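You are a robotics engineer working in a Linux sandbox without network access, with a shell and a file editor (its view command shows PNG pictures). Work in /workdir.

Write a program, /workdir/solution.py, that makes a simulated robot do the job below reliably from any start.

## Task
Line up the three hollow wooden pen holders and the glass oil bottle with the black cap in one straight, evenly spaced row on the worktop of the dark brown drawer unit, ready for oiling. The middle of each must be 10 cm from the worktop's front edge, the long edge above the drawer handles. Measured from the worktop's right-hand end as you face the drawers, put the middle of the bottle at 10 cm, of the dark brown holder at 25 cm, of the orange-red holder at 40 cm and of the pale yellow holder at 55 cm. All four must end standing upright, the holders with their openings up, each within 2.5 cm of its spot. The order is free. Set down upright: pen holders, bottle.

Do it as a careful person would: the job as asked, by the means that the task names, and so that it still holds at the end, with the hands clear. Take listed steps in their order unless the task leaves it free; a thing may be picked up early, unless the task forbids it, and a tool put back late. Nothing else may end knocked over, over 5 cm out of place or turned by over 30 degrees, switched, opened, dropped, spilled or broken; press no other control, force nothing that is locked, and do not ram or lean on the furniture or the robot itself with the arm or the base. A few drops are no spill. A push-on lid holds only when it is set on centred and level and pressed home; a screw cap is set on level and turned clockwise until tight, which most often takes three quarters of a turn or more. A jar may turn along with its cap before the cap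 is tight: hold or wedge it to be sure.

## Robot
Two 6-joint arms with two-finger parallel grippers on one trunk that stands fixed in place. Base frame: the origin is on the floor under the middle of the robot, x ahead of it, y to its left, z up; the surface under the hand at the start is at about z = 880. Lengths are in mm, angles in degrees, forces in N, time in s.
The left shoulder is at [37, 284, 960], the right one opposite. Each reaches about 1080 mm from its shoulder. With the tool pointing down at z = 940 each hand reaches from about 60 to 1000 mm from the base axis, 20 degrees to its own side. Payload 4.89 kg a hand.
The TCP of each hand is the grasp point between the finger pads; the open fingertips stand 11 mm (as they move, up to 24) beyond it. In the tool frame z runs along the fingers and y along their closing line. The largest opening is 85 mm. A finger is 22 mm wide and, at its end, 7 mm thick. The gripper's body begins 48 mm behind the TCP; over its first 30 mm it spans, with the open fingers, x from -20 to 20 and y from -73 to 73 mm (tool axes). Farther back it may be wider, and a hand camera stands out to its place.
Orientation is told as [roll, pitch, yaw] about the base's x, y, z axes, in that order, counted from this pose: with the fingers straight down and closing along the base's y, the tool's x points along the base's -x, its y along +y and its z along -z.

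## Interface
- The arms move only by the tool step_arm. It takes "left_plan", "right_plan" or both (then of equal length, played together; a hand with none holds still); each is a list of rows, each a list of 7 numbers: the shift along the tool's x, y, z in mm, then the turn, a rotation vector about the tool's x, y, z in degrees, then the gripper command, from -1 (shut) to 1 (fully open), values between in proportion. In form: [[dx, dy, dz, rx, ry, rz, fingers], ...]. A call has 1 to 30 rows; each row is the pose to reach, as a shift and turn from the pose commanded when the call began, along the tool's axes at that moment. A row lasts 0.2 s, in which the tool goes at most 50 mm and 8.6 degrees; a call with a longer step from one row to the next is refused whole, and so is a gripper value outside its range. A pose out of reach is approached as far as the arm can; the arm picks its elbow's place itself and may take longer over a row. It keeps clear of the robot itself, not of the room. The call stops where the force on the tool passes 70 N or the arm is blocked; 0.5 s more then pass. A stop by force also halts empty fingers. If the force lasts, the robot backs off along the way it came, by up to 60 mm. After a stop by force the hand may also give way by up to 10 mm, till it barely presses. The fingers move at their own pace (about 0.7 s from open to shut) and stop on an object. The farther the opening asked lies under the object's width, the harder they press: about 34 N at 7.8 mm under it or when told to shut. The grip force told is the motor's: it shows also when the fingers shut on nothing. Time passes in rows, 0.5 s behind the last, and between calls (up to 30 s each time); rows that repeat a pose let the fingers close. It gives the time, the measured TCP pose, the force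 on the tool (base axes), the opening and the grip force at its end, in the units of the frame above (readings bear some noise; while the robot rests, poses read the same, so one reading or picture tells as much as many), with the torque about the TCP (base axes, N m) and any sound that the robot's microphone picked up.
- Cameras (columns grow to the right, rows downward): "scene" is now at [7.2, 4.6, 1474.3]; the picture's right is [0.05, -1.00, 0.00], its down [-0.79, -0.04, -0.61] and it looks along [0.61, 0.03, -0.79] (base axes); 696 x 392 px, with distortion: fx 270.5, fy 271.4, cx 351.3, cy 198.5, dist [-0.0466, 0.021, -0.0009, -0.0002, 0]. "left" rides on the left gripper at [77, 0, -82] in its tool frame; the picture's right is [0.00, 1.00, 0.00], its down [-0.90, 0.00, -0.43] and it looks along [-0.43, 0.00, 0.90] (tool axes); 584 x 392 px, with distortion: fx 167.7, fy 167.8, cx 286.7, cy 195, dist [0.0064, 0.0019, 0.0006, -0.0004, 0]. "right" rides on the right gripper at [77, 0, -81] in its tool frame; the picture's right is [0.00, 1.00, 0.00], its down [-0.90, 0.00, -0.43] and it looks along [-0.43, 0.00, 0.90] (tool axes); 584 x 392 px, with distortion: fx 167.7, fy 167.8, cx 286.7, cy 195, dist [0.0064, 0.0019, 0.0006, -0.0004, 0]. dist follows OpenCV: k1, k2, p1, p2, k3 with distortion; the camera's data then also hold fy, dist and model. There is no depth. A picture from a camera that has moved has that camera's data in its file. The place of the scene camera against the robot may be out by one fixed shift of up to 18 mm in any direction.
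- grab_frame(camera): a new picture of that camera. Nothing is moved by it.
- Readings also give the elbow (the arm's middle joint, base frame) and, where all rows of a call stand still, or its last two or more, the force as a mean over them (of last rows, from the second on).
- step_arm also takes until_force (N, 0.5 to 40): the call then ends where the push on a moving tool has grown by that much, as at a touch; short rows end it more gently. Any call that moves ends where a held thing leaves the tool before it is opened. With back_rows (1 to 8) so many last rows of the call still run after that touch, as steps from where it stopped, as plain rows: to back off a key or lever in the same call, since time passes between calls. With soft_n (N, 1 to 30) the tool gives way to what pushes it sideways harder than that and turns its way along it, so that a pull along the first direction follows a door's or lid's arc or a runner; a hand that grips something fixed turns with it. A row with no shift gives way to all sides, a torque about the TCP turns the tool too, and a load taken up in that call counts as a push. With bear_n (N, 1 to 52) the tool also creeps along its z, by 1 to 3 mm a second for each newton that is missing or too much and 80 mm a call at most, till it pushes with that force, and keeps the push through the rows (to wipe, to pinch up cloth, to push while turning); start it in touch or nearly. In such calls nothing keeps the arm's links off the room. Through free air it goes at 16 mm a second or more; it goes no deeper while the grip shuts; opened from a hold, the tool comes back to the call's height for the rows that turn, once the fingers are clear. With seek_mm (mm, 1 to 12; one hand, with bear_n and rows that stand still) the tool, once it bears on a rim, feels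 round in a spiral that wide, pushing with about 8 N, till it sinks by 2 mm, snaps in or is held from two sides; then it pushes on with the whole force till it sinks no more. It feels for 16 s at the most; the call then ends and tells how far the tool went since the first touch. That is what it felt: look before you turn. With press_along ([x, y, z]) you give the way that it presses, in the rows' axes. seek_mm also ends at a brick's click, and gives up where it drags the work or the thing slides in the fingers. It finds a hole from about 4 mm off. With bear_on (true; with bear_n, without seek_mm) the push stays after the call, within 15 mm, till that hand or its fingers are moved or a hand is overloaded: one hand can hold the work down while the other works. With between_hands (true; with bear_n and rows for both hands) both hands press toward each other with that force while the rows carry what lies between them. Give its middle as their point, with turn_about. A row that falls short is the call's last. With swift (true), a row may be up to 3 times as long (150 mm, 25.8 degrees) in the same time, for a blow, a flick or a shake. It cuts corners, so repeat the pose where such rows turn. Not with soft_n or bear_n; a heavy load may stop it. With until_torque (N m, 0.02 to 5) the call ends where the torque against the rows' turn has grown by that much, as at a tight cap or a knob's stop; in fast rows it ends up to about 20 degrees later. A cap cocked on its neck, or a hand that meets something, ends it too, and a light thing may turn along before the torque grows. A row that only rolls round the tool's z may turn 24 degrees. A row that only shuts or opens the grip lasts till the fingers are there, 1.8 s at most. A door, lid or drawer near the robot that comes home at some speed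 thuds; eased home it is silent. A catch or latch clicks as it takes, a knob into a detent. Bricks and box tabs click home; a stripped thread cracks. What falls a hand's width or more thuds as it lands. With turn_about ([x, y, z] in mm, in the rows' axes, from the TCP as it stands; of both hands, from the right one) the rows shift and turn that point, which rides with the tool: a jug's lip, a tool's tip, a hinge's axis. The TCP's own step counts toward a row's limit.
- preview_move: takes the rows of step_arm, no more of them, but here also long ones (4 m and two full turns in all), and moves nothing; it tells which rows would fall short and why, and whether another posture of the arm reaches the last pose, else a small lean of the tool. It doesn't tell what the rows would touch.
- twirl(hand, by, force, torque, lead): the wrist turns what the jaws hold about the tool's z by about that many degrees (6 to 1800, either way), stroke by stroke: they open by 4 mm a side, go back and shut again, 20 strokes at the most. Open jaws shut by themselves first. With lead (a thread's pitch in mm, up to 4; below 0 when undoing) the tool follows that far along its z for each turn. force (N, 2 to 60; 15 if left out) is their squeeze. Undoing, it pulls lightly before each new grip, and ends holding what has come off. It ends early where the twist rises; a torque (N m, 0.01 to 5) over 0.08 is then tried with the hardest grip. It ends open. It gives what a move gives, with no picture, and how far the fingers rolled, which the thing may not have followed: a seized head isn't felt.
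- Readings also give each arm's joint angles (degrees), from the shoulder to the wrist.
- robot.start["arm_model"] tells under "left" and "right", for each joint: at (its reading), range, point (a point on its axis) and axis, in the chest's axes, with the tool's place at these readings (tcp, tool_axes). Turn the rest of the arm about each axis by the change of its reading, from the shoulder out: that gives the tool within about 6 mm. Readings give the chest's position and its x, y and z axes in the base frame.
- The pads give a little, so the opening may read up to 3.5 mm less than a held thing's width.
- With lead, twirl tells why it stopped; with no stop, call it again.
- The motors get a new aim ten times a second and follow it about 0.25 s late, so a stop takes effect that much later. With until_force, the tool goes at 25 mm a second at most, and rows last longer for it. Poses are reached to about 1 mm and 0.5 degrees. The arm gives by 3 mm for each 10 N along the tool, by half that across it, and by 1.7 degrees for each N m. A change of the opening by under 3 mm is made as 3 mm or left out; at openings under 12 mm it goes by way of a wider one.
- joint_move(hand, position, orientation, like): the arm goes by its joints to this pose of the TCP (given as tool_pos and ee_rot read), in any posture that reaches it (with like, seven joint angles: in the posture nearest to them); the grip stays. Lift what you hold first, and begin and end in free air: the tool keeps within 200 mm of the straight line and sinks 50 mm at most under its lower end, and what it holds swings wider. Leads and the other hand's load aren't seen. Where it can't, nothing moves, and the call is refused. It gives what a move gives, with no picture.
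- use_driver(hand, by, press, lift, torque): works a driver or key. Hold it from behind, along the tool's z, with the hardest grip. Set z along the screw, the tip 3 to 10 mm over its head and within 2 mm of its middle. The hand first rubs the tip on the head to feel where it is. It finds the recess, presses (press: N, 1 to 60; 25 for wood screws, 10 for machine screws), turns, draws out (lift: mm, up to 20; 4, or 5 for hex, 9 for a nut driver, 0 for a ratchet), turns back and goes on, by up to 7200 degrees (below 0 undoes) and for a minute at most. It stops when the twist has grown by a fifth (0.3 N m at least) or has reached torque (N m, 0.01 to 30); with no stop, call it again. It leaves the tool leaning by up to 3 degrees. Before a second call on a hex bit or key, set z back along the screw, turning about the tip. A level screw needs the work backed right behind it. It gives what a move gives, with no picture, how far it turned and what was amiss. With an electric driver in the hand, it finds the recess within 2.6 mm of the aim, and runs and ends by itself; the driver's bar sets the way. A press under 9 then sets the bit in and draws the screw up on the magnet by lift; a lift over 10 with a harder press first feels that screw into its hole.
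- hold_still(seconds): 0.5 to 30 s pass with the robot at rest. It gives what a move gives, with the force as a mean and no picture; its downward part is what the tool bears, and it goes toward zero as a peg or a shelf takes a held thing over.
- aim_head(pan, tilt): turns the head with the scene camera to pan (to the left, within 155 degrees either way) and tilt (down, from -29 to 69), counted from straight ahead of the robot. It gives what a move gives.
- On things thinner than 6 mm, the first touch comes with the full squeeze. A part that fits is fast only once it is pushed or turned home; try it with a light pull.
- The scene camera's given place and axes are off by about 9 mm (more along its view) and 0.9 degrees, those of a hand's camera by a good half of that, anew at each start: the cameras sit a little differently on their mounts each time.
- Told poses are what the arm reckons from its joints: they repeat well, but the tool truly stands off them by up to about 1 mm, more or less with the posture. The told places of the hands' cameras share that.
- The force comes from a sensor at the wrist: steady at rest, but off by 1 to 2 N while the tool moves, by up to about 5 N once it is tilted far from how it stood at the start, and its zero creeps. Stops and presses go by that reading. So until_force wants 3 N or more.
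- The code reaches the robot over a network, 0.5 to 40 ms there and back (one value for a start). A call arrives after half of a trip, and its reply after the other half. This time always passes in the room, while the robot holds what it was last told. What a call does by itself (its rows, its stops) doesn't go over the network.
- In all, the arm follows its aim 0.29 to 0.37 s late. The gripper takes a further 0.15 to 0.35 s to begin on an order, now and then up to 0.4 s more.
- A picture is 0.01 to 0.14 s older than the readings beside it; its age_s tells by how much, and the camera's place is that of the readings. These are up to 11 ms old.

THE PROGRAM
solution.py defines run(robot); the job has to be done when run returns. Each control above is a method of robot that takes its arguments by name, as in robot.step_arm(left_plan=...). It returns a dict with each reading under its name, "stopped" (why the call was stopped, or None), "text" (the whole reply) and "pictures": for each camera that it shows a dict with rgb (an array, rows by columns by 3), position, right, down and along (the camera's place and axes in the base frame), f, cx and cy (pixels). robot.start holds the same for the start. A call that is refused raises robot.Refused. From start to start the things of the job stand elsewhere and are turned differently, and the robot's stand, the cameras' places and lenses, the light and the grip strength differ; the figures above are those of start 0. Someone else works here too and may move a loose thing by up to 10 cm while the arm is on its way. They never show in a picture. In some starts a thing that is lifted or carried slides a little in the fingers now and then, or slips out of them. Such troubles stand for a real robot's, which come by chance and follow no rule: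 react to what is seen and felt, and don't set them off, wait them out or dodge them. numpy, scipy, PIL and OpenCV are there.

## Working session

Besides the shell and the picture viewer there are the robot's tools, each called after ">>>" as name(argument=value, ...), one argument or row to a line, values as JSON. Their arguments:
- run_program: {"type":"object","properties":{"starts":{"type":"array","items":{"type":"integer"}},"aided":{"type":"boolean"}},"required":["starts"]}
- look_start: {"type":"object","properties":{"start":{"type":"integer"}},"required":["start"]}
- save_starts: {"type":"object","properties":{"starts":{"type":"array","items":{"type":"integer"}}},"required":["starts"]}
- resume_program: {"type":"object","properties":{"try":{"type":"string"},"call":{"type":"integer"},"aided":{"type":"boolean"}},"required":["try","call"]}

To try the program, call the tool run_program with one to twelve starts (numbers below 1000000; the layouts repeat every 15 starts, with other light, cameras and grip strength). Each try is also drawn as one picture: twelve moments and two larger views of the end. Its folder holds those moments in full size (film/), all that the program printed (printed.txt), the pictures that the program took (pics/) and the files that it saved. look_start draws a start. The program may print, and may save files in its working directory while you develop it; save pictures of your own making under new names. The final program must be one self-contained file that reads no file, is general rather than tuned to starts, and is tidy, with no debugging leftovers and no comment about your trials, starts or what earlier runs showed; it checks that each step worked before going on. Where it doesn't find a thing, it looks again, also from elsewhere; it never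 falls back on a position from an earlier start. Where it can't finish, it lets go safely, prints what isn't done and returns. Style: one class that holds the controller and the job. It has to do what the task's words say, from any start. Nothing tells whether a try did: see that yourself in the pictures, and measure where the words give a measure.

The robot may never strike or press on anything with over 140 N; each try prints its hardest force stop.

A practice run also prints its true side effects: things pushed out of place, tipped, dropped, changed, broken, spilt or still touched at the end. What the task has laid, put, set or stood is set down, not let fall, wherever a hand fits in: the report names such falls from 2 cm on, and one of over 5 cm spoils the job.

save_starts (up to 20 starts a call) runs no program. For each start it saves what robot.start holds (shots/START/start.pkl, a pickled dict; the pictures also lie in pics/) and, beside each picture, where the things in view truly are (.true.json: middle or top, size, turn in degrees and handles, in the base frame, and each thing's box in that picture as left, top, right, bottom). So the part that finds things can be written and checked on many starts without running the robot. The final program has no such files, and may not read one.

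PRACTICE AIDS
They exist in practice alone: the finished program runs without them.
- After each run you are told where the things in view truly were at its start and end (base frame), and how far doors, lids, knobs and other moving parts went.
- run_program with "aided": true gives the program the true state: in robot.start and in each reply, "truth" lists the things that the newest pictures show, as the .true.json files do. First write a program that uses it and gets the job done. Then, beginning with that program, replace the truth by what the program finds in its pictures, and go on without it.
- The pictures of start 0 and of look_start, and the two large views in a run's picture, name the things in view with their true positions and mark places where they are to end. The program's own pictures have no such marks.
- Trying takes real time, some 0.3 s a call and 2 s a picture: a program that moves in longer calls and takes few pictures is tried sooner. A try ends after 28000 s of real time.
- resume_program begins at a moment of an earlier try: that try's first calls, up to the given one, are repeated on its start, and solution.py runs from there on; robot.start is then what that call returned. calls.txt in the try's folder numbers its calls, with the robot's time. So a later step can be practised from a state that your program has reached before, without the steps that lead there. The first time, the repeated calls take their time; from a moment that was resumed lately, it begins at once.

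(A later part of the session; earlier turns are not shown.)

>>> run_program(
  starts=[0,1,2,3,4,5,6,7,8,9,10,11],
  aided=true,
)

```text
start 0: the program ran to its end; ended at 148 s after 95 calls; force stops 0; side effects: none; picture: runs/006_start0/film.png
truly, at the start (base frame, mm): finished maple pen holder middle [769.0, 54.0, 931.0], turned 135.0 degrees; far drawer unit worktop top [846.0, 74.0, 880.0], turned -135.0 degrees; finished cherry pen holder middle [564.0, -137.0, 931.0], turned 135.0 degrees; finished walnut pen holder middle [882.0, 153.0, 931.0], turned 135.0 degrees; bottle of finishing oil middle [843.0, -151.0, 959.0], turned 62.0 degrees; lid middle [843.0, -151.0, 1033.0], turned 62.0 degrees
truly, at the end (base frame, mm): finished maple pen holder middle [758.0, 240.0, 931.0], turned 143.0 degrees; far drawer unit worktop top [846.0, 74.0, 880.0], turned -135.0 degrees; finished cherry pen holder middle [651.0, 132.0, 931.0], turned 149.0 degrees; finished walnut pen holder middle [544.0, 26.0, 931.0], turned 84.0 degrees; bottle of finishing oil middle [439.0, -79.0, 959.0], turned 85.0 degrees; lid middle [439.0, -79.0, 1033.0], turned 85.0 degrees
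truly, parts that move: top far drawer unit drawer slides from 0 (shut) to 445 (open) mm: 0 at the start, 0 to 0 on the way, 0 at the end; second far drawer unit drawer slides from 0 (shut) to 445 (open) mm: 0 at the start, 0 to 0 on the way, 0 at the end
  
    t 116.2 right [ 437.  -80. 1094.   42.   20.] err [ 0.  -0.1 -0.1  0.   0. ] F [1.0, -0.6, -0.4] w 70.3  
plans [('brown', 'left', 27), ('brown', 'right', 49)]
PLAN left brown 27 {'pick': -18, 'drop': -69, 'tilt': 10, 'wall': -1} [[882.0, 153.0], [718.0, -4.0], [545.0, 27.0]]
  travel right [ 350. -420. 1250.    0.    0.] [15 15 15 15]
    t 119.4 right [ 350. -420. 1250.    0.    0.] err [-1.3  0.6 -0.1 -0.3  0.2] F [0.1, 0.5, 0.2] w 70.3  
  travel left [ 868.  122. 1100.  -18.   10.] [15 15 15 15]
    t 123.5 left [ 868.  122. 1100.  -18.   10.] err [ 0.4  0.5 -0.8  0.1 -0.3] F [0.5, -0.3, 0.2] w 44.4  
    t 125.0 left [ 868.  122. 1030.  -18.   10.] err [ 0.1 -0.3  0.3  0.1  0.4] F [-0.3, 0.4, 0.8] w 44.4  
    t 128.4 left [868. 122. 975. -18.  10.] err [ 0.4  1.  -0.3  0.1 -0.3] F [0.0, 0.5, 0.6] w 44.4  
    t 130.0 left [869. 123. 975. -18.  10.] err [ 0.  -0.9  0.7 -0.1 -0.1] F [0.1, 0.7, 1.8] w 10.7  
      truth brown [882.0, 153.0, 932.0] -> [882.0, 153.0, 946.0] tilt 2
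    t 131.5 left [868. 122. 991. -18.  10.] err [ 0.4  0.1 -0.3  0.1  0. ] F [0.1, 0.4, -1.9] w 10.4  
      truth brown [882.0, 153.0, 946.0] -> [780.0, 56.0, 946.0] tilt 2
    t 133.8 left [758.  30. 991. -36.  10.] err [-0.8  0.8 -1.3 -0.   0.4] F [0.9, 0.9, -1.2] w 10.4  
      truth brown [780.0, 56.0, 946.0] -> [665.0, 6.0, 947.0] tilt 2
    t 136.1 left [637. -12. 991. -53.  10.] err [-0.4  0.7  0.4 -0.2 -0.3] F [0.8, 0.4, -1.4] w 10.4  
      truth brown [665.0, 6.0, 947.0] -> [544.0, 27.0, 946.0] tilt 2
    t 138.2 left [512.  18. 991. -69.  10.] err [-0.4 -0.4 -0.8 -0.   0.1] F [0.1, 0.3, -1.4] w 10.4  
      truth brown [544.0, 27.0, 946.0] -> [544.0, 27.0, 932.0] tilt 2
    t 140.9 left [512.  18. 966. -69.  10.] err [ 0.1 -0.3 10.3  0.  -0. ] F [0.3, 0.7, -1.3] w 10.4 stopped in row 11 (left hand): the force on the tool changed by as much as was asked; the commanded pose now lies on the row's line, as far along as the tool got 
      truth brown [544.0, 27.0, 932.0] -> [544.0, 26.0, 931.0] tilt 0
    t 142.4 left [512.  18. 977. -69.  10.] err [0.  0.  0.1 0.  0. ] F [0.2, 0.7, 0.1] w 43.7  
    t 144.1 left [ 512.   18. 1032.  -69.   10.] err [ 0.1  0.  -0.2 -0.   0. ] F [0.4, 0.5, 0.2] w 43.7  
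  travel left [ 350.  420. 1250.    0.    0.] [15 15 15 15]
    t 147.9 left [ 350.  420. 1250.    0.    0.] err [-0.4 -0.5  0.2  0.   0.4] F [-0.3, -0.3, -0.1] w 43.7  
RESULT {'bottle': [0.0, -0.0], 'brown': [-1.0, -1.0], 'red': [0.0, -1.0], 'yellow': [1.0, 1.0]}

start 1: the program ran to its end; ended at 147 s after 96 calls; force stops 0; side effects: none; picture: runs/006_start1/film.png
truly, at the start (base frame, mm): finished maple pen holder middle [792.0, -14.0, 931.0], turned 135.0 degrees; far drawer unit worktop top [846.0, 74.0, 880.0], turned -135.0 degrees; finished cherry pen holder middle [587.0, -205.0, 931.0], turned 135.0 degrees; finished walnut pen holder middle [905.0, 85.0, 931.0], turned 135.0 degrees; bottle of finishing oil middle [822.0, -212.0, 959.0], turned 178.0 degrees; lid middle [822.0, -212.0, 1033.0], turned 178.0 degrees
truly, at the end (base frame, mm): finished maple pen holder middle [757.0, 240.0, 931.0], turned 137.0 degrees; far drawer unit worktop top [846.0, 74.0, 880.0], turned -135.0 degrees; finished cherry pen holder middle [651.0, 133.0, 931.0], turned 156.0 degrees; finished walnut pen holder middle [544.0, 27.0, 931.0], turned 118.0 degrees; bottle of finishing oil middle [438.0, -79.0, 959.0], turned -140.0 degrees; lid middle [438.0, -79.0, 1033.0], turned -140.0 degrees
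truly, parts that move: top far drawer unit drawer slides from 0 (shut) to 445 (open) mm: 0 at the start, 0 to 0 on the way, 0 at the end; second far drawer unit drawer slides from 0 (shut) to 445 (open) mm: 0 at the start, 0 to 0 on the way, 0 at the end
116.6 left [ 520.    4. 1033.  -39.   20.] err [-0.1  0.5 -0.1  0.   0. ] F [-2.7, 0.5, -1.0] w 44.5  
plans [('bottle', 'left', 30), ('bottle', 'right', 21)]
PLAN right bottle 21 {'pick': 0, 'drop': 42, 'tilt': 20, 'wall': 1} [[822.0, -212.0], [439.0, -79.0]]
  travel left [ 350.  420. 1250.    0.    0.] [15 15 15 15]
    t 120.5 left [ 350.  420. 1250.    0.    0.] err [-1.1  0.1 -2.   0.1  0.3] F [-1.0, -0.7, 0.1] w 44.5  
  travel right [ 820. -212. 1100.    0.   20.] [15 15 15 15]
    t 124.2 right [ 820. -212. 1100.    0.   20.] err [ 0.2 -0.4 -0.6 -0.2 -0.3] F [0.0, -0.9, 0.4] w 70.0  
    t 125.3 right [ 820. -212. 1094.    0.   20.] err [-0.   0.1  0.3  0.3  0.2] F [0.3, -0.2, 0.6] w 70.0  
    t 128.6 right [ 820. -212. 1039.    0.   20.] err [-0.  -0.2  0.1 -0.2  0.3] F [0.2, -0.7, 0.6] w 70.0  
    t 130.1 right [ 820. -212. 1039.    0.   20.] err [-0.1  0.1  0.  -0.  -0.1] F [0.0, -0.3, 0.4] w 29.1  
      truth bottle [822.0, -212.0, 959.0] -> [822.0, -212.0, 974.0] tilt 0
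    t 131.6 right [ 820. -212. 1055.    0.   20.] err [ 0.6 -0.2 -0.2  0.3 -0.2] F [0.2, -0.5, -3.1] w 28.8  
      truth bottle [822.0, -212.0, 974.0] -> [688.0, -166.0, 975.0] tilt 0
    t 133.9 right [ 687. -166. 1055.   15.   20.] err [-0.2  0.2  0.3 -0.1  0.1] F [0.6, -0.4, -2.6] w 29.1  
      truth bottle [688.0, -166.0, 975.0] -> [555.0, -120.0, 975.0] tilt 0
    t 136.2 right [ 554. -120. 1055.   29.   20.] err [ 0.   0.2 -0.  -0.2 -0.2] F [0.8, -0.5, -2.6] w 29.1  
      truth bottle [555.0, -120.0, 975.0] -> [439.0, -80.0, 975.0] tilt 0
    t 138.2 right [ 437.  -80. 1055.   42.   20.] err [ 0.4 -0.8  0.4 -0.  -0.1] F [0.7, -0.4, -3.1] w 29.1  
      truth bottle [439.0, -80.0, 975.0] -> [439.0, -79.0, 959.0] tilt 0
    t 140.9 right [ 438.  -81. 1031.   42.   20.] err [ 0.1  0.9  8.1  0.  -0.1] F [-0.1, -0.3, -1.8] w 29.1 stopped in row 11 (right hand): the force on the tool changed by as much as was asked; the commanded pose now lies on the row's line, as far along as the tool got 
    t 142.4 right [ 438.  -80. 1039.   42.   20.] err [ 0.1 -0.2  0.2 -0.   0.3] F [-0.3, 0.0, 0.0] w 70.0  
    t 144.0 right [ 438.  -80. 1094.   42.   20.] err [-1.  -0.2 -0.4  0.   0. ] F [-0.3, -0.2, -0.5] w 70.0  
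  travel right [ 350. -420. 1250.    0.    0.] [15 15 15 15]
    t 147.0 right [ 350. -420. 1250.    0.    0.] err [ 0.8  0.7  0.7 -0.   0.3] F [0.0, -0.2, -0.2] w 70.0  
RESULT {'bottle': [-1.0, -0.0], 'brown': [-1.0, -0.0], 'red': [0.0, -0.0], 'yellow': [0.0, 1.0]}

start 2: the program ran to its end; ended at 138 s after 94 calls; force stops 0; side effects: none; picture: runs/006_start2/film.png
truly, at the start (base frame, mm): finished maple pen holder middle [691.0, 87.0, 931.0], turned 135.0 degrees; far drawer unit worktop top [810.0, 109.0, 880.0], turned -135.0 degrees; finished cherry pen holder middle [486.0, -104.0, 931.0], turned 135.0 degrees; finished walnut pen holder middle [804.0, 186.0, 931.0], turned 135.0 degrees; bottle of finishing oil middle [547.0, -226.0, 959.0], turned 171.0 degrees; lid middle [547.0, -226.0, 1033.0], turned 171.0 degrees
truly, at the end (base frame, mm): finished maple pen holder middle [721.0, 274.0, 931.0], turned 150.0 degrees; far drawer unit worktop top [810.0, 109.0, 880.0], turned -135.0 degrees; finished cherry pen holder middle [613.0, 169.0, 931.0], turned 146.0 degrees; finished walnut pen holder middle [509.0, 62.0, 931.0], turned 71.0 degrees; bottle of finishing oil middle [403.0, -42.0, 959.0], turned 171.0 degrees; lid middle [403.0, -42.0, 1033.0], turned 171.0 degrees
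truly, parts that move: top far drawer unit drawer slides from 0 (shut) to 445 (open) mm: 0 at the start, 0 to 0 on the way, 0 at the end; second far drawer unit drawer slides from 0 (shut) to 445 (open) mm: 0 at the start, 0 to 0 on the way, 0 at the end
s the tool got 
      truth yellow [721.0, 274.0, 933.0] -> [721.0, 274.0, 931.0] tilt 0
    t 110.8 left [714. 241. 982. -13.   0.] err [0.  0.  0.1 0.  0. ] F [0.1, 0.3, 0.9] w 43.9  
    t 112.5 left [ 714.  241. 1037.  -13.    0.] err [-0.2  0.  -0.1  0.   0. ] F [0.1, 0.1, -0.5] w 43.9  
plans [('brown', 'left', 25), ('brown', 'right', 42)]
PLAN left brown 25 {'pick': -17, 'drop': -84, 'tilt': 0, 'wall': -1} [[804.0, 186.0], [682.0, 31.0], [509.0, 62.0]]
  travel left [ 794.  154. 1100.  -17.    0.] [15 15 15 15]
    t 114.7 left [ 794.  154. 1100.  -17.    0.] err [ 0.2  0.1 -0.7  0.4 -0.2] F [-0.5, 0.9, 0.4] w 43.9  
    t 116.1 left [ 794.  154. 1029.  -17.    0.] err [ 0.2  0.3  0.6 -0.1 -0. ] F [-0.1, 0.4, 0.8] w 43.9  
    t 119.4 left [794. 154. 974. -17.   0.] err [ 0.1 -0.2  0.1 -0.1 -0. ] F [-0.3, -0.3, 0.7] w 43.6  
    t 121.0 left [794. 153. 974. -18.  -0.] err [0.1 0.  1.4 0.  0.1] F [-0.2, 0.9, 3.2] w 9.9  
      truth brown [804.0, 185.0, 932.0] -> [804.0, 184.0, 944.0] tilt 3
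    t 122.5 left [794. 154. 990. -17.   0.] err [ 0.2 -0.7 -1.7 -0.1 -0.1] F [0.2, 0.3, -1.7] w 9.9  
      truth brown [804.0, 184.0, 944.0] -> [715.0, 73.0, 936.0] tilt 3
    t 124.8 left [693.  49. 990. -43.   0.] err [-0.3 -0.3  0.1  0.3  0. ] F [0.3, 0.3, -1.3] w 9.6  
      truth brown [715.0, 73.0, 936.0] -> [595.0, 47.0, 936.0] tilt 3
    t 127.1 left [565.  33. 990. -68.   0.] err [ 0.3  0.8 -0.9 -0.1 -0.2] F [0.0, -0.4, -1.1] w 9.6  
      truth brown [595.0, 47.0, 936.0] -> [508.0, 62.0, 937.0] tilt 3
    t 128.7 left [475.  59. 990. -84.   0.] err [ 0.3  0.1  0.3 -0.2  0.3] F [0.0, 0.1, -1.0] w 9.6  
      truth brown [508.0, 62.0, 937.0] -> [508.0, 62.0, 933.0] tilt 2
    t 130.4 left [475.  59. 966. -84.   0.] err [-0.1 -0.1 19.8  0.   0. ] F [-0.1, 0.1, -0.9] w 9.6 stopped in row 5 (left hand): the force on the tool changed by as much as was asked; the commanded pose now lies on the row's line, as far along as the tool got 
      truth brown [508.0, 62.0, 933.0] -> [509.0, 62.0, 931.0] tilt 0
    t 131.9 left [475.  58. 986. -84.   0.] err [0. 0. 0. 0. 0.] F [0.1, 0.1, 0.6] w 44.6  
    t 133.5 left [ 475.   58. 1041.  -84.    0.] err [-0.1 -0.3 -0.3 -0.  -0. ] F [0.1, 0.3, -0.3] w 44.6  
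  travel left [ 350.  420. 1250.    0.    0.] [15 15 15 15]
    t 137.7 left [ 350.  420. 1250.    0.    0.] err [ 0.1 -0.5  1.9 -0.  -0.3] F [-0.1, -0.3, 0.3] w 44.6  
RESULT {'bottle': [0.0, 2.0], 'brown': [0.0, -0.0], 'red': [-2.0, 1.0], 'yellow': [0.0, -0.0]}

start 3: the program crashed; ended at 5 s after 3 calls; force stops 0; side effects: none; picture: runs/006_start3/film.png
truly, at the start (base frame, mm): finished maple pen holder middle [754.0, 110.0, 931.0], turned 135.0 degrees; finished cherry pen holder middle [549.0, -81.0, 931.0], turned 135.0 degrees; finished walnut pen holder middle [868.0, 209.0, 931.0], turned 135.0 degrees; bottle of finishing oil middle [676.0, -185.0, 959.0], turned 179.0 degrees; lid middle [676.0, -185.0, 1033.0], turned 179.0 degrees
truly, at the end (base frame, mm): finished maple pen holder middle [754.0, 110.0, 931.0], turned 135.0 degrees; far drawer unit worktop top [810.0, 109.0, 880.0], turned -135.0 degrees; finished cherry pen holder middle [549.0, -81.0, 931.0], turned 135.0 degrees; finished walnut pen holder middle [868.0, 209.0, 931.0], turned 135.0 degrees; bottle of finishing oil middle [676.0, -185.0, 959.0], turned 179.0 degrees
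    t 2.2 left [ 350.  420. 1250.    0.    0.] err [-0.3 -0.3  0.1  0.   0. ] F [0.2, -0.3, -0.1] w 85.2  
    t 5.1 right [ 350. -420. 1250.    0.    0.] err [0.2 0.7 0.  0.  0. ] F [-0.1, -0.4, -0.1] w 85.2  
Traceback (most recent call last):
  File "solution.py", line 338, in run
    job.run()
    ~~~~~~~^^
  File "solution.py", line 308, in run
    top = self.truth["top"]
          ~~~~~~~~~~^^^^^^^
KeyError: 'top'

start 4: the program ran to its end; ended at 151 s after 101 calls; force stops 0; side effects: none; picture: runs/006_start4/film.png
truly, at the start (base frame, mm): finished maple pen holder middle [850.0, -1.0, 931.0], turned 135.0 degrees; far drawer unit worktop top [881.0, 109.0, 880.0], turned -135.0 degrees; finished cherry pen holder middle [645.0, -192.0, 931.0], turned 135.0 degrees; finished walnut pen holder middle [963.0, 98.0, 931.0], turned 135.0 degrees; bottle of finishing oil middle [690.0, -335.0, 959.0], turned 58.0 degrees; lid middle [690.0, -335.0, 1033.0], turned 58.0 degrees
truly, at the end (base frame, mm): finished maple pen holder middle [791.0, 276.0, 931.0], turned 144.0 degrees; far drawer unit worktop top [881.0, 109.0, 880.0], turned -135.0 degrees; finished cherry pen holder middle [686.0, 168.0, 931.0], turned 156.0 degrees; finished walnut pen holder middle [580.0, 63.0, 931.0], turned 138.0 degrees; bottle of finishing oil middle [475.0, -44.0, 959.0], turned 78.0 degrees
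truly, parts that move: top far drawer unit drawer slides from 0 (shut) to 445 (open) mm: 0 at the start, 0 to 0 on the way, 0 at the end; second far drawer unit drawer slides from 0 (shut) to 445 (open) mm: 0 at the start, 0 to 0 on the way, 0 at the end
0, 931.0] tilt 0
    t 122.6 left [795. 308. 978. -11.  10.] err [0. 0. 0. 0. 0.] F [0.4, -0.5, 0.9] w 43.9  
    t 124.3 left [ 795.  308. 1033.  -11.   10.] err [-0.2  0.   0.   0.   0. ] F [0.3, -0.9, 0.0] w 43.9  
plans [('brown', 'left', 36), ('brown', 'right', 56)]
PLAN left brown 36 {'pick': 10, 'drop': 10, 'tilt': 30, 'wall': 1} [[963.0, 98.0], [704.0, 31.0], [580.0, 62.0]]
  travel left [ 952.  129. 1100.   10.   30.] [15 15 15 15]
    t 127.2 left [ 952.  129. 1100.   10.   30.] err [ 1.1 -0.2 -1.1  0.2 -0.1] F [1.5, -0.6, 1.9] w 43.9  
    t 128.7 left [ 952.  129. 1032.   10.   30.] err [-0.1 -0.2  0.7  0.2 -0.1] F [0.9, -1.6, 2.4] w 43.9  
    t 132.0 left [952. 129. 977.  10.  30.] err [-0.2  0.  -0.3 -0.4 -0.2] F [0.6, -1.0, 2.0] w 43.9  
      truth brown [963.0, 98.0, 931.0] -> [962.0, 97.0, 932.0] tilt 1
    t 133.7 left [952. 129. 977.  10.  30.] err [-0.3 -0.4  1.3  0.  -0.2] F [1.2, -1.5, 4.6] w 13.2  
      truth brown [962.0, 97.0, 932.0] -> [964.0, 100.0, 944.0] tilt 4
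    t 135.2 left [952. 129. 993.  10.  30.] err [ 0.5  0.5 -1.8  0.1  0.3] F [1.0, -1.1, 0.2] w 12.7  
      truth brown [964.0, 100.0, 944.0] -> [824.0, 61.0, 946.0] tilt 3
    t 137.5 left [813.  93. 993.  10.  30.] err [-0.  -0.7 -0.1  0.1  0.2] F [1.5, -1.2, 0.4] w 12.7  
      truth brown [824.0, 61.0, 946.0] -> [685.0, 37.0, 946.0] tilt 3
    t 139.8 left [673.  67. 993.  10.  30.] err [ 0.2  0.7  0.2 -0.1 -0.2] F [1.0, -1.4, 0.2] w 12.7  
      truth brown [685.0, 37.0, 946.0] -> [580.0, 63.0, 945.0] tilt 3
    t 141.7 left [569.  94. 993.  10.  30.] err [-0.1 -0.4 -0.7 -0.   0.3] F [1.9, -1.0, 0.3] w 12.7  
      truth brown [580.0, 63.0, 945.0] -> [580.0, 63.0, 933.0] tilt 3
    t 144.3 left [569.  93. 969.  10.  30.] err [-0.2  0.1 11.4 -0.  -0.1] F [1.3, -1.0, 2.4] w 12.7 stopped in row 10 (left hand): the force on the tool changed by as much as was asked; the commanded pose now lies on the row's line, as far along as the tool got 
      truth brown [580.0, 63.0, 933.0] -> [580.0, 63.0, 931.0] tilt 0
    t 145.9 left [569.  93. 980.  10.  30.] err [0. 0. 0. 0. 0.] F [1.2, -1.0, 2.0] w 43.9  
    t 147.6 left [ 569.   93. 1035.   10.   30.] err [-0.2  0.1 -0.1  0.   0. ] F [1.3, -0.9, 2.0] w 43.9  
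  travel left [ 350.  420. 1250.    0.    0.] [15 15 15 15]
    t 151.1 left [ 350.  420. 1250.    0.    0.] err [-0.2 -1.8  1.4 -0.  -0.1] F [-1.0, -0.8, 0.0] w 43.9  
RESULT {'bottle': [1.0, -0.0], 'brown': [0.0, 1.0], 'red': [0.0, -0.0], 'yellow': [-1.0, 2.0]}

start 5: the program ran to its end; ended at 141 s after 99 calls; force stops 0; side effects: none; picture: runs/006_start5/film.png
truly, at the start (base frame, mm): finished maple pen holder middle [782.0, -4.0, 931.0], turned 135.0 degrees; far drawer unit worktop top [846.0, 74.0, 880.0], turned -135.0 degrees; finished cherry pen holder middle [577.0, -195.0, 931.0], turned 135.0 degrees; finished walnut pen holder middle [895.0, 95.0, 931.0], turned 135.0 degrees; bottle of finishing oil middle [750.0, -129.0, 959.0], turned 146.0 degrees; lid middle [750.0, -129.0, 1033.0], turned 146.0 degrees
truly, at the end (base frame, mm): finished maple pen holder middle [758.0, 241.0, 931.0], turned 121.0 degrees; far drawer unit worktop top [846.0, 74.0, 880.0], turned -135.0 degrees; finished cherry pen holder middle [650.0, 135.0, 931.0], turned 151.0 degrees; finished walnut pen holder middle [545.0, 28.0, 931.0], turned 87.0 degrees; bottle of finishing oil middle [440.0, -79.0, 959.0], turned 150.0 degrees; lid middle [440.0, -79.0, 1033.0], turned 150.0 degrees
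truly, parts that move: top far drawer unit drawer slides from 0 (shut) to 445 (open) mm: 0 at the start, 0 to 0 on the way, 0 at the end; second far drawer unit drawer slides from 0 (shut) to 445 (open) mm: 0 at the start, 0 to 0 on the way, 0 at the end
 got 
      truth yellow [758.0, 240.0, 933.0] -> [758.0, 241.0, 931.0] tilt 0
    t 113.6 left [766. 273. 977. -15.  -0.] err [ 0.  -0.1  0.   0.   0. ] F [-0.3, 0.0, 0.1] w 44.4  
    t 115.2 left [ 766.  272. 1032.  -15.   -0.] err [-0.3 -0.1 -0.5  0.   0. ] F [0.0, -0.5, -0.3] w 44.4  
plans [('brown', 'left', 28), ('brown', 'right', 44)]
PLAN left brown 28 {'pick': -21, 'drop': -69, 'tilt': 20, 'wall': -1} [[895.0, 95.0], [669.0, -4.0], [545.0, 27.0]]
  travel left [ 878.   66. 1100.  -21.   20.] [15 15 15 15]
    t 118.1 left [ 878.   66. 1100.  -21.   20.] err [ 0.6 -0.3 -0.3  0.1 -0.2] F [0.3, -0.3, -0.6] w 44.4  
    t 119.5 left [ 878.   66. 1031.  -21.   20.] err [ 0.1 -0.5 -0.   0.   0.1] F [0.4, 0.1, 0.1] w 44.4  
    t 122.5 left [878.  66. 976. -21.  20.] err [0.2 0.4 0.5 0.  0.1] F [0.3, -0.1, 0.0] w 44.4  
    t 124.1 left [878.  66. 977. -21.  20.] err [ 0.   0.2  0.5  0.  -0.1] F [1.2, 0.2, 1.4] w 11.9  
      truth brown [895.0, 96.0, 932.0] -> [895.0, 95.0, 945.0] tilt 2
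    t 125.5 left [878.  66. 992. -21.  20.] err [ 0.3 -0.4 -1.4  0.1  0.1] F [0.4, 0.0, -2.3] w 11.9  
      truth brown [895.0, 95.0, 945.0] -> [763.0, 38.0, 946.0] tilt 2
    t 127.7 left [739.  15. 992. -39.  20.] err [-0.3  0.1 -0.2  0.  -0.1] F [0.5, 0.1, -2.0] w 11.9  
      truth brown [763.0, 38.0, 946.0] -> [630.0, 6.0, 947.0] tilt 1
    t 130.0 left [601.  -8. 992. -58.  20.] err [-0.8  0.1  0.7 -0.  -0.3] F [0.2, -0.1, -2.0] w 11.9  
      truth brown [630.0, 6.0, 947.0] -> [545.0, 28.0, 945.0] tilt 2
    t 131.6 left [512.  20. 992. -69.  20.] err [ 0.6  0.2 -1.2 -0.1  0.4] F [1.0, 0.4, -2.3] w 11.9  
      truth brown [545.0, 28.0, 946.0] -> [545.0, 28.0, 932.0] tilt 2
    t 134.2 left [513.  20. 967. -69.  20.] err [ 0.   0.  10.9 -0.  -0.1] F [0.4, 0.1, 0.3] w 11.9 stopped in row 10 (left hand): the force on the tool changed by as much as was asked; the commanded pose now lies on the row's line, as far along as the tool got 
      truth brown [545.0, 28.0, 932.0] -> [545.0, 28.0, 931.0] tilt 0
    t 135.5 left [513.  20. 978. -69.  20.] err [ 0.1  0.   0.   0.  -0.1] F [0.4, -0.2, 0.0] w 44.1  
    t 137.1 left [ 513.   20. 1033.  -69.   20.] err [0.4 0.5 0.  0.  0. ] F [0.2, 0.4, -0.8] w 44.1  
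  travel left [ 350.  420. 1250.    0.    0.] [15 15 15 15]
    t 140.8 left [ 350.  420. 1250.    0.    0.] err [-0.9 -0.4 -0.6  0.   0. ] F [0.3, -0.5, -0.3] w 44.1  
RESULT {'bottle': [1.0, -0.0], 'brown': [0.0, 1.0], 'red': [-1.0, 2.0], 'yellow': [1.0, 2.0]}

start 6: the program ran to its end; ended at 150 s after 95 calls; force stops 0; side effects: none; picture: runs/006_start6/film.png
truly, at the start (base frame, mm): finished maple pen holder middle [770.0, 125.0, 931.0], turned 135.0 degrees; far drawer unit worktop top [810.0, 109.0, 880.0], turned -135.0 degrees; finished cherry pen holder middle [565.0, -66.0, 931.0], turned 135.0 degrees; finished walnut pen holder middle [883.0, 224.0, 931.0], turned 135.0 degrees; bottle of finishing oil middle [607.0, -168.0, 959.0], turned -144.0 degrees; lid middle [607.0, -168.0, 1033.0], turned -144.0 degrees
truly, at the end (base frame, mm): finished maple pen holder middle [721.0, 273.0, 931.0], turned 144.0 degrees; far drawer unit worktop top [810.0, 109.0, 880.0], turned -135.0 degrees; finished cherry pen holder middle [615.0, 169.0, 931.0], turned 147.0 degrees; finished walnut pen holder middle [509.0, 61.0, 931.0], turned 139.0 degrees; bottle of finishing oil middle [404.0, -43.0, 959.0], turned -150.0 degrees; lid middle [404.0, -43.0, 1033.0], turned -150.0 degrees
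truly, parts that move: top far drawer unit drawer slides from 0 (shut) to 445 (open) mm: 0 at the start, 0 to 0 on the way, 0 at the end; second far drawer unit drawer slides from 0 (shut) to 445 (open) mm: 0 at the start, 0 to 0 on the way, 0 at the end
-1.1] w 70.0  
plans [('brown', 'left', 27), ('brown', 'right', 102)]
PLAN left brown 27 {'pick': -88, 'drop': -84, 'tilt': 0, 'wall': -1} [[883.0, 224.0], [682.0, 31.0], [509.0, 62.0]]
  travel left [ 849.  223. 1100.  -88.    0.] [15 15 15 15]
    t 124.0 left [ 849.  223. 1100.  -88.    0.] err [ 1.6 -1.9  2.2 -0.   0.1] F [0.1, -1.0, -0.7] w 44.0  
    t 125.6 left [ 849.  223. 1029.  -88.    0.] err [-0.3  0.8 -0.6 -0.   0.1] F [-0.2, -0.2, 0.5] w 44.0  
    t 128.8 left [849. 223. 974. -88.   0.] err [ 0.6  0.4  0.4 -0.   0.1] F [-0.4, -0.7, -0.3] w 44.0  
      truth brown [883.0, 224.0, 931.0] -> [884.0, 224.0, 932.0] tilt 2
    t 130.3 left [850. 223. 974. -88.   0.] err [ 0.3 -0.2  1.7 -0.  -0.5] F [0.0, -1.2, 2.5] w 10.4  
      truth brown [884.0, 224.0, 932.0] -> [882.0, 223.0, 944.0] tilt 3
    t 131.9 left [849. 223. 990. -88.   0.] err [-0.3  0.2 -1.7 -0.   0.2] F [-0.3, -0.8, -2.0] w 10.4  
      truth brown [882.0, 223.0, 944.0] -> [782.0, 125.0, 944.0] tilt 2
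    t 134.2 left [748. 125. 990. -87.   0.] err [-0.3 -0.1 -1.1 -0.5  0. ] F [0.1, -0.6, -1.7] w 10.4  
      truth brown [782.0, 125.0, 944.0] -> [681.0, 30.0, 945.0] tilt 3
    t 136.6 left [647.  28. 990. -85.   0.] err [ 0.6 -0.1  0.3  0.1 -0. ] F [0.5, 0.2, -2.0] w 10.4  
      truth brown [681.0, 30.0, 945.0] -> [543.0, 55.0, 946.0] tilt 2
    t 138.9 left [509.  52. 990. -84.   0.] err [-0.4 -0.4  0.1  0.1 -0.4] F [0.0, -0.9, -2.3] w 10.4  
      truth brown [543.0, 55.0, 946.0] -> [509.0, 61.0, 945.0] tilt 3
    t 140.1 left [475.  59. 990. -84.   0.] err [ 0.5  0.2 -0.1 -0.2  0.1] F [0.4, -0.8, -1.1] w 10.4  
      truth brown [509.0, 61.0, 945.0] -> [509.0, 61.0, 933.0] tilt 2
    t 142.6 left [476.  59. 966. -84.   0.] err [-0.4 -0.6 11.   0.   0. ] F [-0.4, -0.6, -1.0] w 10.4 stopped in row 10 (left hand): the force on the tool changed by as much as was asked; the commanded pose now lies on the row's line, as far along as the tool got 
      truth brown [509.0, 61.0, 933.0] -> [509.0, 61.0, 931.0] tilt 0
    t 144.2 left [475.  58. 977. -84.   0.] err [ 0.   0.   0.2  0.1 -0. ] F [-0.1, -1.0, 0.0] w 44.8  
    t 146.0 left [ 475.   58. 1032.  -84.    0.] err [ 0.6  0.6  0.4 -0.   0.1] F [0.1, -0.1, -1.3] w 44.8  
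  travel left [ 350.  420. 1250.    0.    0.] [15 15 15 15]
    t 150.2 left [ 350.  420. 1250.    0.    0.] err [-1.9  0.6 -1.7  0.   0. ] F [0.0, 0.3, -0.5] w 44.8  
RESULT {'bottle': [1.0, 1.0], 'brown': [0.0, -1.0], 'red': [0.0, 1.0], 'yellow': [0.0, -1.0]}

start 7: the program ran to its end; ended at 146 s after 96 calls; force stops 0; side effects: none; picture: runs/006_start7/film.png
truly, at the start (base frame, mm): finished maple pen holder middle [820.0, 28.0, 931.0], turned 135.0 degrees; far drawer unit worktop top [881.0, 109.0, 880.0], turned -135.0 degrees; finished cherry pen holder middle [615.0, -163.0, 931.0], turned 135.0 degrees; finished walnut pen holder middle [933.0, 127.0, 931.0], turned 135.0 degrees; bottle of finishing oil middle [762.0, -235.0, 959.0], turned -156.0 degrees; lid middle [762.0, -235.0, 1033.0], turned -156.0 degrees
truly, at the end (base frame, mm): finished maple pen holder middle [792.0, 275.0, 931.0], turned 135.0 degrees; far drawer unit worktop top [881.0, 109.0, 880.0], turned -135.0 degrees; finished cherry pen holder middle [686.0, 167.0, 931.0], turned 142.0 degrees; finished walnut pen holder middle [582.0, 62.0, 931.0], turned 99.0 degrees; bottle of finishing oil middle [473.0, -43.0, 959.0], turned -128.0 degrees
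truly, parts that move: top far drawer unit drawer slides from 0 (shut) to 445 (open) mm: 0 at the start, 0 to 0 on the way, 0 at the end; second far drawer unit drawer slides from 0 (shut) to 445 (open) mm: 0 at the start, 0 to 0 on the way, 0 at the end
472.  -44. 1094.   42.   10.] err [ 0.  -0.2 -0.3  0.  -0.1] F [0.1, -0.5, -1.1] w 70.0  
plans [('brown', 'left', 29), ('brown', 'right', 52)]
PLAN left brown 29 {'pick': -34, 'drop': -65, 'tilt': 20, 'wall': -1} [[933.0, 127.0], [704.0, 31.0], [580.0, 62.0]]
  travel right [ 350. -420. 1250.    0.    0.] [15 15 15 15]
    t 119.2 right [ 350. -420. 1250.    0.    0.] err [ 1.2 -0.7 -0.4  0.4 -0.1] F [-0.5, 0.0, -0.2] w 70.0  
  travel left [ 910.  102. 1100.  -34.   20.] [15 15 15 15]
    t 123.5 left [ 910.  102. 1100.  -34.   20.] err [ 0.  -1.1  0.3 -0.2  0.1] F [0.1, -0.8, -1.2] w 44.5  
    t 125.0 left [ 910.  102. 1031.  -34.   20.] err [-0.2  1.1 -0.3  0.3 -0.1] F [-0.2, -0.9, -0.8] w 44.5  
    t 128.2 left [910. 102. 976. -34.  20.] err [ 0.4 -0.3 -0.  -0.2  0.2] F [-0.4, -0.8, -0.7] w 44.5  
      truth brown [933.0, 127.0, 931.0] -> [932.0, 128.0, 932.0] tilt 1
    t 129.9 left [911. 102. 976. -34.  20.] err [-0.1  0.2  1.4 -0.  -0.1] F [0.3, -0.3, 1.7] w 11.9  
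      truth brown [932.0, 128.0, 932.0] -> [931.0, 127.0, 944.0] tilt 2
    t 131.4 left [910. 102. 992. -34.  20.] err [ 0.2 -0.4 -1.5  0.2 -0.1] F [0.2, -1.5, -2.4] w 11.9  
      truth brown [931.0, 127.0, 944.0] -> [803.0, 71.0, 933.0] tilt 2
    t 133.7 left [774.  52. 992. -45.  20.] err [-0.5  0.2  0.5  0.1 -0.1] F [0.4, -0.3, -1.1] w 10.9  
      truth brown [803.0, 71.0, 933.0] -> [670.0, 40.0, 932.0] tilt 2
    t 136.0 left [636.  26. 992. -57.  20.] err [-0.2  0.6 -0.4 -0.2 -0.1] F [1.0, -1.5, 2.1] w 10.9  
      truth brown [670.0, 40.0, 932.0] -> [583.0, 61.0, 932.0] tilt 2
    t 137.7 left [548.  53. 992. -65.  20.] err [-0.1  0.3 -0.1 -0.   0.1] F [1.0, -1.6, 2.1] w 10.9  
    t 138.9 left [548.  53. 968. -65.  20.] err [-0.6  0.2 24.   0.1 -0.1] F [0.4, -1.3, 0.1] w 10.9 stopped in row 3 (left hand): the force on the tool changed by as much as was asked; the commanded pose now lies on the row's line, as far along as the tool got 
      truth brown [582.0, 61.0, 932.0] -> [582.0, 62.0, 931.0] tilt 0
    t 140.6 left [547.  53. 992. -64.  20.] err [ 1.2  0.1 -0.1  0.   0. ] F [-0.1, -1.0, -1.0] w 43.9  
    t 142.3 left [ 548.   53. 1047.  -64.   20.] err [-0.7  0.1  0.  -0.   0.1] F [-0.1, -0.9, -0.8] w 43.9  
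  travel left [ 350.  420. 1250.    0.    0.] [15 15 15 15]
    t 145.8 left [ 350.  420. 1250.    0.    0.] err [ 0.7  0.  -0.9 -0.1 -0. ] F [0.4, -0.1, -0.5] w 43.9  
RESULT {'bottle': [-1.0, 1.0], 'brown': [2.0, -0.0], 'red': [0.0, -1.0], 'yellow': [0.0, 1.0]}

start 8: the program crashed; ended at 5 s after 3 calls; force stops 0; side effects: none; picture: runs/006_start8/film.png
truly, at the start (base frame, mm): finished maple pen holder middle [841.0, 55.0, 931.0], turned 135.0 degrees; finished cherry pen holder middle [636.0, -136.0, 931.0], turned 135.0 degrees; finished walnut pen holder middle [955.0, 154.0, 931.0], turned 135.0 degrees; bottle of finishing oil middle [762.0, -234.0, 959.0], turned 117.0 degrees; lid middle [762.0, -234.0, 1033.0], turned 117.0 degrees
truly, at the end (base frame, mm): finished maple pen holder middle [841.0, 55.0, 931.0], turned 135.0 degrees; finished cherry pen holder middle [636.0, -136.0, 931.0], turned 135.0 degrees; finished walnut pen holder middle [955.0, 154.0, 931.0], turned 135.0 degrees; bottle of finishing oil middle [762.0, -234.0, 959.0], turned 117.0 degrees
    t 2.5 left [ 350.  420. 1250.    0.    0.] err [ 0.2 -0.6 -0.5 -0.   0.2] F [0.8, -0.3, 0.6] w 85.3  
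    t 4.7 right [ 350. -420. 1250.    0.    0.] err [-0.1  0.5 -0.5  0.   0.1] F [0.4, 0.1, 0.2] w 85.3  
Traceback (most recent call last):
  File "solution.py", line 338, in run
    job.run()
    ~~~~~~~^^
  File "solution.py", line 308, in run
    top = self.truth["top"]
          ~~~~~~~~~~^^^^^^^
KeyError: 'top'

start 9: the program ran to its end; ended at 144 s after 94 calls; force stops 0; side effects: none; picture: runs/006_start9/film.png
truly, at the start (base frame, mm): finished maple pen holder middle [726.0, 11.0, 931.0], turned 135.0 degrees; far drawer unit worktop top [846.0, 74.0, 880.0], turned -135.0 degrees; finished cherry pen holder middle [521.0, -180.0, 931.0], turned 135.0 degrees; finished walnut pen holder middle [839.0, 110.0, 931.0], turned 135.0 degrees; bottle of finishing oil middle [677.0, -175.0, 959.0], turned -88.0 degrees; lid middle [677.0, -175.0, 1033.0], turned -88.0 degrees
truly, at the end (base frame, mm): finished maple pen holder middle [757.0, 238.0, 931.0], turned 139.0 degrees; far drawer unit worktop top [846.0, 74.0, 880.0], turned -135.0 degrees; finished cherry pen holder middle [651.0, 134.0, 931.0], turned 149.0 degrees; finished walnut pen holder middle [545.0, 27.0, 931.0], turned 133.0 degrees; bottle of finishing oil middle [439.0, -80.0, 959.0], turned -83.0 degrees; lid middle [439.0, -80.0, 1033.0], turned -83.0 degrees
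truly, parts that move: top far drawer unit drawer slides from 0 (shut) to 445 (open) mm: 0 at the start, 0 to 0 on the way, 0 at the end; second far drawer unit drawer slides from 0 (shut) to 445 (open) mm: 0 at the start, 0 to 0 on the way, 0 at the end
tilt 0
    t 114.6 left [749. 206. 976. -14.   0.] err [0. 0. 0. 0. 0.] F [-0.5, -0.6, 0.7] w 43.9  
    t 116.3 left [ 749.  206. 1031.  -14.    0.] err [0.  0.6 0.  0.  0. ] F [-0.2, -0.1, -0.2] w 43.9  
plans [('brown', 'left', 22), ('brown', 'right', 37)]
PLAN left brown 22 {'pick': -82, 'drop': -84, 'tilt': 0, 'wall': -1} [[839.0, 110.0], [669.0, -4.0], [545.0, 27.0]]
  travel left [ 805.  105. 1100.  -82.    0.] [15 15 15 15]
    t 120.1 left [ 805.  105. 1100.  -82.    0.] err [-0.7  0.1  0.1  0.1  0.2] F [-0.2, -0.5, 0.3] w 43.9  
    t 121.7 left [ 805.  105. 1029.  -82.    0.] err [0.8 0.1 0.6 0.1 0.2] F [-0.1, -0.6, 0.3] w 43.9  
    t 125.0 left [805. 105. 974. -82.   0.] err [ 0.  -0.2  0.6 -0.4  0.2] F [0.1, -1.0, 0.0] w 43.9  
      truth brown [839.0, 110.0, 931.0] -> [840.0, 110.0, 932.0] tilt 2
    t 126.6 left [805. 105. 975. -82.   0.] err [ 0.9  0.2  0.7 -0.  -0.4] F [0.3, -0.8, 2.9] w 10.5  
      truth brown [840.0, 110.0, 932.0] -> [837.0, 110.0, 945.0] tilt 3
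    t 128.2 left [805. 105. 990. -82.   0.] err [-1.  -0.2 -1.1  0.1 -0.3] F [-0.1, -0.4, -1.7] w 10.5  
      truth brown [837.0, 110.0, 945.0] -> [722.0, 32.0, 946.0] tilt 3
    t 130.5 left [689.  27. 990. -83.   0.] err [0.7 0.3 0.1 0.1 0.2] F [-0.2, -0.4, -1.2] w 10.5  
      truth brown [722.0, 32.0, 946.0] -> [595.0, 14.0, 946.0] tilt 3
    t 132.9 left [562.  10. 990. -84.   0.] err [-0.4 -0.3 -0.5  0.   0.3] F [0.2, -0.8, -1.5] w 10.5  
      truth brown [595.0, 14.0, 946.0] -> [544.0, 27.0, 947.0] tilt 3
    t 134.3 left [511.  24. 990. -84.   0.] err [ 0.2  0.2  0.5 -0.1  0. ] F [0.2, -0.6, -1.0] w 10.5  
      truth brown [544.0, 27.0, 947.0] -> [544.0, 27.0, 933.0] tilt 3
    t 136.8 left [511.  24. 966. -84.   0.] err [ 0.1 -0.3 10.1  0.   0. ] F [0.2, -0.6, -1.3] w 10.5 stopped in row 10 (left hand): the force on the tool changed by as much as was asked; the commanded pose now lies on the row's line, as far along as the tool got 
      truth brown [544.0, 27.0, 933.0] -> [545.0, 27.0, 931.0] tilt 0
    t 138.3 left [511.  24. 977. -84.   0.] err [0.1 0.1 0.1 0.  0. ] F [0.0, -0.7, -0.1] w 43.5  
    t 140.1 left [ 511.   24. 1032.  -84.    0.] err [-0.8  0.1 -0.3  0.   0. ] F [0.2, -0.3, -0.2] w 43.5  
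  travel left [ 350.  420. 1250.    0.    0.] [15 15 15 15]
    t 144.2 left [ 350.  420. 1250.    0.    0.] err [-0.6 -1.4  0.9  0.   0. ] F [0.3, -0.7, -0.2] w 43.5  
RESULT {'bottle': [0.0, -1.0], 'brown': [0.0, -0.0], 'red': [0.0, 1.0], 'yellow': [0.0, -1.0]}

start 10: the program crashed; ended at 5 s after 3 calls; force stops 0; side effects: none; picture: runs/006_start10/film.png
truly, at the start (base frame, mm): finished maple pen holder middle [827.0, 111.0, 931.0], turned 135.0 degrees; finished cherry pen holder middle [622.0, -80.0, 931.0], turned 135.0 degrees; finished walnut pen holder middle [940.0, 210.0, 931.0], turned 135.0 degrees; bottle of finishing oil middle [817.0, -157.0, 959.0], turned 36.0 degrees; lid middle [817.0, -157.0, 1033.0], turned 36.0 degrees
truly, at the end (base frame, mm): finished maple pen holder middle [827.0, 111.0, 931.0], turned 135.0 degrees; finished cherry pen holder middle [622.0, -80.0, 931.0], turned 135.0 degrees; finished walnut pen holder middle [940.0, 210.0, 931.0], turned 135.0 degrees; bottle of finishing oil middle [817.0, -157.0, 959.0], turned 36.0 degrees
    t 2.5 left [ 350.  420. 1250.    0.    0.] err [-0.1 -0.2 -0.6  0.   0.1] F [-0.1, -0.2, 0.5] w 85.2  
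    t 4.9 right [ 350. -420. 1250.    0.    0.] err [-0.7  0.3 -0.4  0.   0. ] F [1.1, -0.1, 0.3] w 85.2  
Traceback (most recent call last):
  File "solution.py", line 338, in run
    job.run()
    ~~~~~~~^^
  File "solution.py", line 308, in run
    top = self.truth["top"]
          ~~~~~~~~~~^^^^^^^
KeyError: 'top'

start 11: the program ran to its end; ended at 137 s after 94 calls; force stops 0; side effects: none; picture: runs/006_start11/film.png
truly, at the start (base frame, mm): finished maple pen holder middle [727.0, 82.0, 931.0], turned 135.0 degrees; far drawer unit worktop top [846.0, 144.0, 880.0], turned -135.0 degrees; finished cherry pen holder middle [522.0, -109.0, 931.0], turned 135.0 degrees; finished walnut pen holder middle [840.0, 181.0, 931.0], turned 135.0 degrees; bottle of finishing oil middle [822.0, -98.0, 959.0], turned -131.0 degrees; lid middle [822.0, -98.0, 1033.0], turned -131.0 degrees
truly, at the end (base frame, mm): finished maple pen holder middle [756.0, 309.0, 931.0], turned 137.0 degrees; far drawer unit worktop top [846.0, 144.0, 880.0], turned -135.0 degrees; finished cherry pen holder middle [651.0, 203.0, 931.0], turned 168.0 degrees; finished walnut pen holder middle [545.0, 96.0, 931.0], turned 129.0 degrees; bottle of finishing oil middle [440.0, -9.0, 959.0], turned -146.0 degrees
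truly, parts that move: top far drawer unit drawer slides from 0 (shut) to 445 (open) mm: 0 at the start, 0 to 0 on the way, 0 at the end; second far drawer unit drawer slides from 0 (shut) to 445 (open) mm: 0 at the start, 0 to 0 on the way, 0 at the end
 as was asked; the commanded pose now lies on the row's line, as far along as the tool got 
    t 108.8 left [647. 169. 991.  -5.   0.] err [ 0.1  0.2  0.   0.  -0.2] F [-0.4, -0.1, 0.7] w 44.0  
    t 110.5 left [ 647.  170. 1046.   -5.   -0.] err [ 0.5  0.1 -0.1 -0.  -0.1] F [-0.6, -0.1, -0.2] w 44.0  
plans [('bottle', 'left', 21), ('bottle', 'right', 21)]
PLAN left bottle 21 {'pick': -34, 'drop': -49, 'tilt': 20, 'wall': 1} [[822.0, -98.0], [439.0, -9.0]]
  travel left [ 808.  -88. 1100.  -34.   20.] [15 15 15 15]
    t 113.4 left [ 808.  -88. 1100.  -34.   20.] err [-0.4  0.3 -0.9  0.2  0.1] F [-1.1, 0.8, 1.0] w 70.1  
    t 114.5 left [ 820.  -97. 1094.  -34.   20.] err [ 0.5  0.  -0.  -0.4 -0.2] F [-1.4, 0.2, 0.9] w 70.1  
    t 117.6 left [ 820.  -97. 1039.  -34.   20.] err [0.2 0.  1.3 0.  0. ] F [-1.6, 0.2, 1.0] w 70.1  
    t 119.3 left [ 820.  -97. 1040.  -34.   20.] err [ 0.   0.1 -0.1  0.   0. ] F [-1.2, 0.7, 0.6] w 29.1  
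      truth bottle [821.0, -98.0, 959.0] -> [820.0, -98.0, 973.0] tilt 0
    t 120.8 left [ 820.  -97. 1055.  -34.   20.] err [-0.6 -0.5 -0.9  0.  -0.1] F [-1.0, 0.6, -2.6] w 29.1  
      truth bottle [820.0, -98.0, 973.0] -> [682.0, -66.0, 974.0] tilt 0
    t 123.1 left [ 681.  -64. 1055.  -39.   20.] err [-0.  -0.8 -0.3  0.2  0.3] F [-1.2, 0.7, -1.5] w 29.1  
      truth bottle [682.0, -66.0, 974.0] -> [543.0, -33.0, 974.0] tilt 0
    t 125.4 left [ 542.  -32. 1055.  -45.   20.] err [-0.4  0.  -0.   0.3 -0.1] F [-1.0, 0.2, -2.1] w 29.1  
      truth bottle [543.0, -33.0, 974.0] -> [439.0, -8.0, 974.0] tilt 0
    t 127.3 left [ 437.   -7. 1055.  -49.   20.] err [ 0.5  0.5  0.3 -0.  -0.2] F [-0.6, 0.6, -2.0] w 29.1  
      truth bottle [439.0, -8.0, 974.0] -> [440.0, -9.0, 959.0] tilt 0
    t 130.1 left [ 438.   -7. 1031.  -49.   20.] err [ 0.7 -0.5  9.1 -0.   0.4] F [-1.4, 0.6, -1.9] w 29.1 stopped in row 11 (left hand): the force on the tool changed by as much as was asked; the commanded pose now lies on the row's line, as far along as the tool got 
    t 131.6 left [ 438.   -7. 1040.  -49.   20.] err [-0.7  0.7  0.1 -0.   0.1] F [-1.1, 0.7, 0.2] w 70.4  
    t 133.3 left [ 438.   -6. 1095.  -49.   20.] err [ 0.2 -0.3 -0.1  0.  -0.4] F [-0.8, 1.2, 0.1] w 70.4  
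  travel left [ 350.  420. 1250.    0.    0.] [15 15 15 15]
    t 136.7 left [ 350.  420. 1250.    0.    0.] err [ 0.8 -0.1 -0.7 -0.1  0.3] F [-0.7, 0.1, 0.2] w 70.4  
RESULT {'bottle': [1.0, -0.0], 'brown': [0.0, -1.0], 'red': [0.0, -0.0], 'yellow': [-1.0, -0.0]}
```

```bash
cd /workdir; cat > dev/ev.py <<'E'
import re,sys,glob
for d in sorted(glob.glob('/workdir/runs/006_start*'),key=lambda s:int(s.split('start')[1])):
    L=open(d+'/printed.txt').read().split('\n'); cur=None; out=[]
    for k,l in enumerate(L):
        if l.startswith('PLAN'): cur=l.split()[2]; out.append(l.split('{')[0].strip())
        m=re.match(r'\s+truth (\w+) (\[.*?\]) -> (\[.*?\]) tilt (\d+)',l)
        if m:
            a,b=eval(m[2]),eval(m[3]); nxt=L[k+1][:70]
            mv=((a[0]-b[0])**2+(a[1]-b[1])**2)**.5
            low=959 if m[1]=='bottle' else 931
            if m[1]!=cur or (a[2]==low and b[2]==low and mv>5) or (mv>8 and b[2]<a[2]-2) or int(m[4])>5 or (a[2]<=low+1 and low+2<b[2]<low+11): out.append('\n     !! '+l.strip()+' | '+nxt+'\n    ')
        if 'sound' in l or 'short' in l: out.append('\n   '+l)
    print(d[-8:],'; '.join(out))
E
python3 dev/ev.py
```

```text
6_start0 PLAN left yellow 3; 
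     !! truth yellow [769.0, 53.0, 944.0] -> [760.0, 189.0, 932.0] tilt 1 |     t 61.7 left [752. 156. 990. -14.   0.] err [-0.7  0.   1.5  0.4  0
    ; PLAN right red 3; PLAN right bottle 18; PLAN left brown 27
6_start1 PLAN right red 4; 
     !! truth red [587.0, -206.0, 945.0] -> [613.0, -71.0, 940.0] tilt 3 |     t 57.9 right [630. -99. 990.  31.   0.] err [ 0.6 -0.3 -1.5 -0.1 -
    ; PLAN left yellow 10; PLAN left brown 20; PLAN right bottle 21
6_start2 PLAN right red 4; PLAN left bottle 3; PLAN left yellow 4; 
     !! truth yellow [689.0, 86.0, 944.0] -> [714.0, 221.0, 941.0] tilt 3 |     t 106.1 left [705. 189. 990. -17.   0.] err [ 0.5 -0.7  0.7 -0.3 -
    ; PLAN left brown 25; 
     !! truth brown [804.0, 184.0, 944.0] -> [715.0, 73.0, 936.0] tilt 3 |     t 124.8 left [693.  49. 990. -43.   0.] err [-0.3 -0.3  0.1  0.3  
    
6_start3 
6_start4 PLAN right red 11; PLAN right bottle 13; PLAN left yellow 17; 
     !! truth yellow [850.0, -1.0, 931.0] -> [851.0, 63.0, 931.0] tilt 0 |     t 102.9 left [ 853.   32. 1031.  -13.   20.] err [ 0.2 -0.2 -0.  -
    ; PLAN left yellow 9; 
     !! truth yellow [851.0, 63.0, 931.0] -> [851.0, 80.0, 931.0] tilt 0 |     t 105.0 left [ 853.   97. 1100.   -9.   10.] err [-0.2 -0.3  0.   
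    ; PLAN left yellow 10; PLAN left brown 36
6_start5 PLAN right red 4; 
     !! truth red [577.0, -195.0, 931.0] -> [531.0, -160.0, 931.0] tilt 0 |     t 48.5 right [ 563. -164. 1029.   24.    0.] err [-0.1  0.   0.2  
    ; PLAN right red 2; PLAN right bottle 3; PLAN left yellow 9; PLAN left brown 28
6_start6 PLAN left yellow 2; PLAN right red 4; PLAN left bottle 3; PLAN left brown 27
6_start7 PLAN left red 5; 
     !! truth red [646.0, -23.0, 946.0] -> [675.0, 115.0, 932.0] tilt 1 |     t 62.0 left [688. 147. 990. -23.   0.] err [-0.1  0.1  0.6 -0.   0
    ; PLAN left yellow 9; PLAN right bottle 11; PLAN left brown 29; 
     !! truth brown [931.0, 127.0, 944.0] -> [803.0, 71.0, 933.0] tilt 2 |     t 133.7 left [774.  52. 992. -45.  20.] err [-0.5  0.2  0.5  0.1 -
    
6_start8 
6_start9 PLAN right red 4; PLAN right bottle 3; PLAN left yellow 3; PLAN left brown 22
_start10 
_start11 PLAN left yellow 4; PLAN left brown 3; PLAN left red 19; 
     !! truth red [630.0, -15.0, 947.0] -> [679.0, 98.0, 932.0] tilt 1 |     t 103.9 left [670.  66. 990. -13.   0.] err [ 0.2 -0.3  1.5 -0.   
    ; PLAN left bottle 21
```

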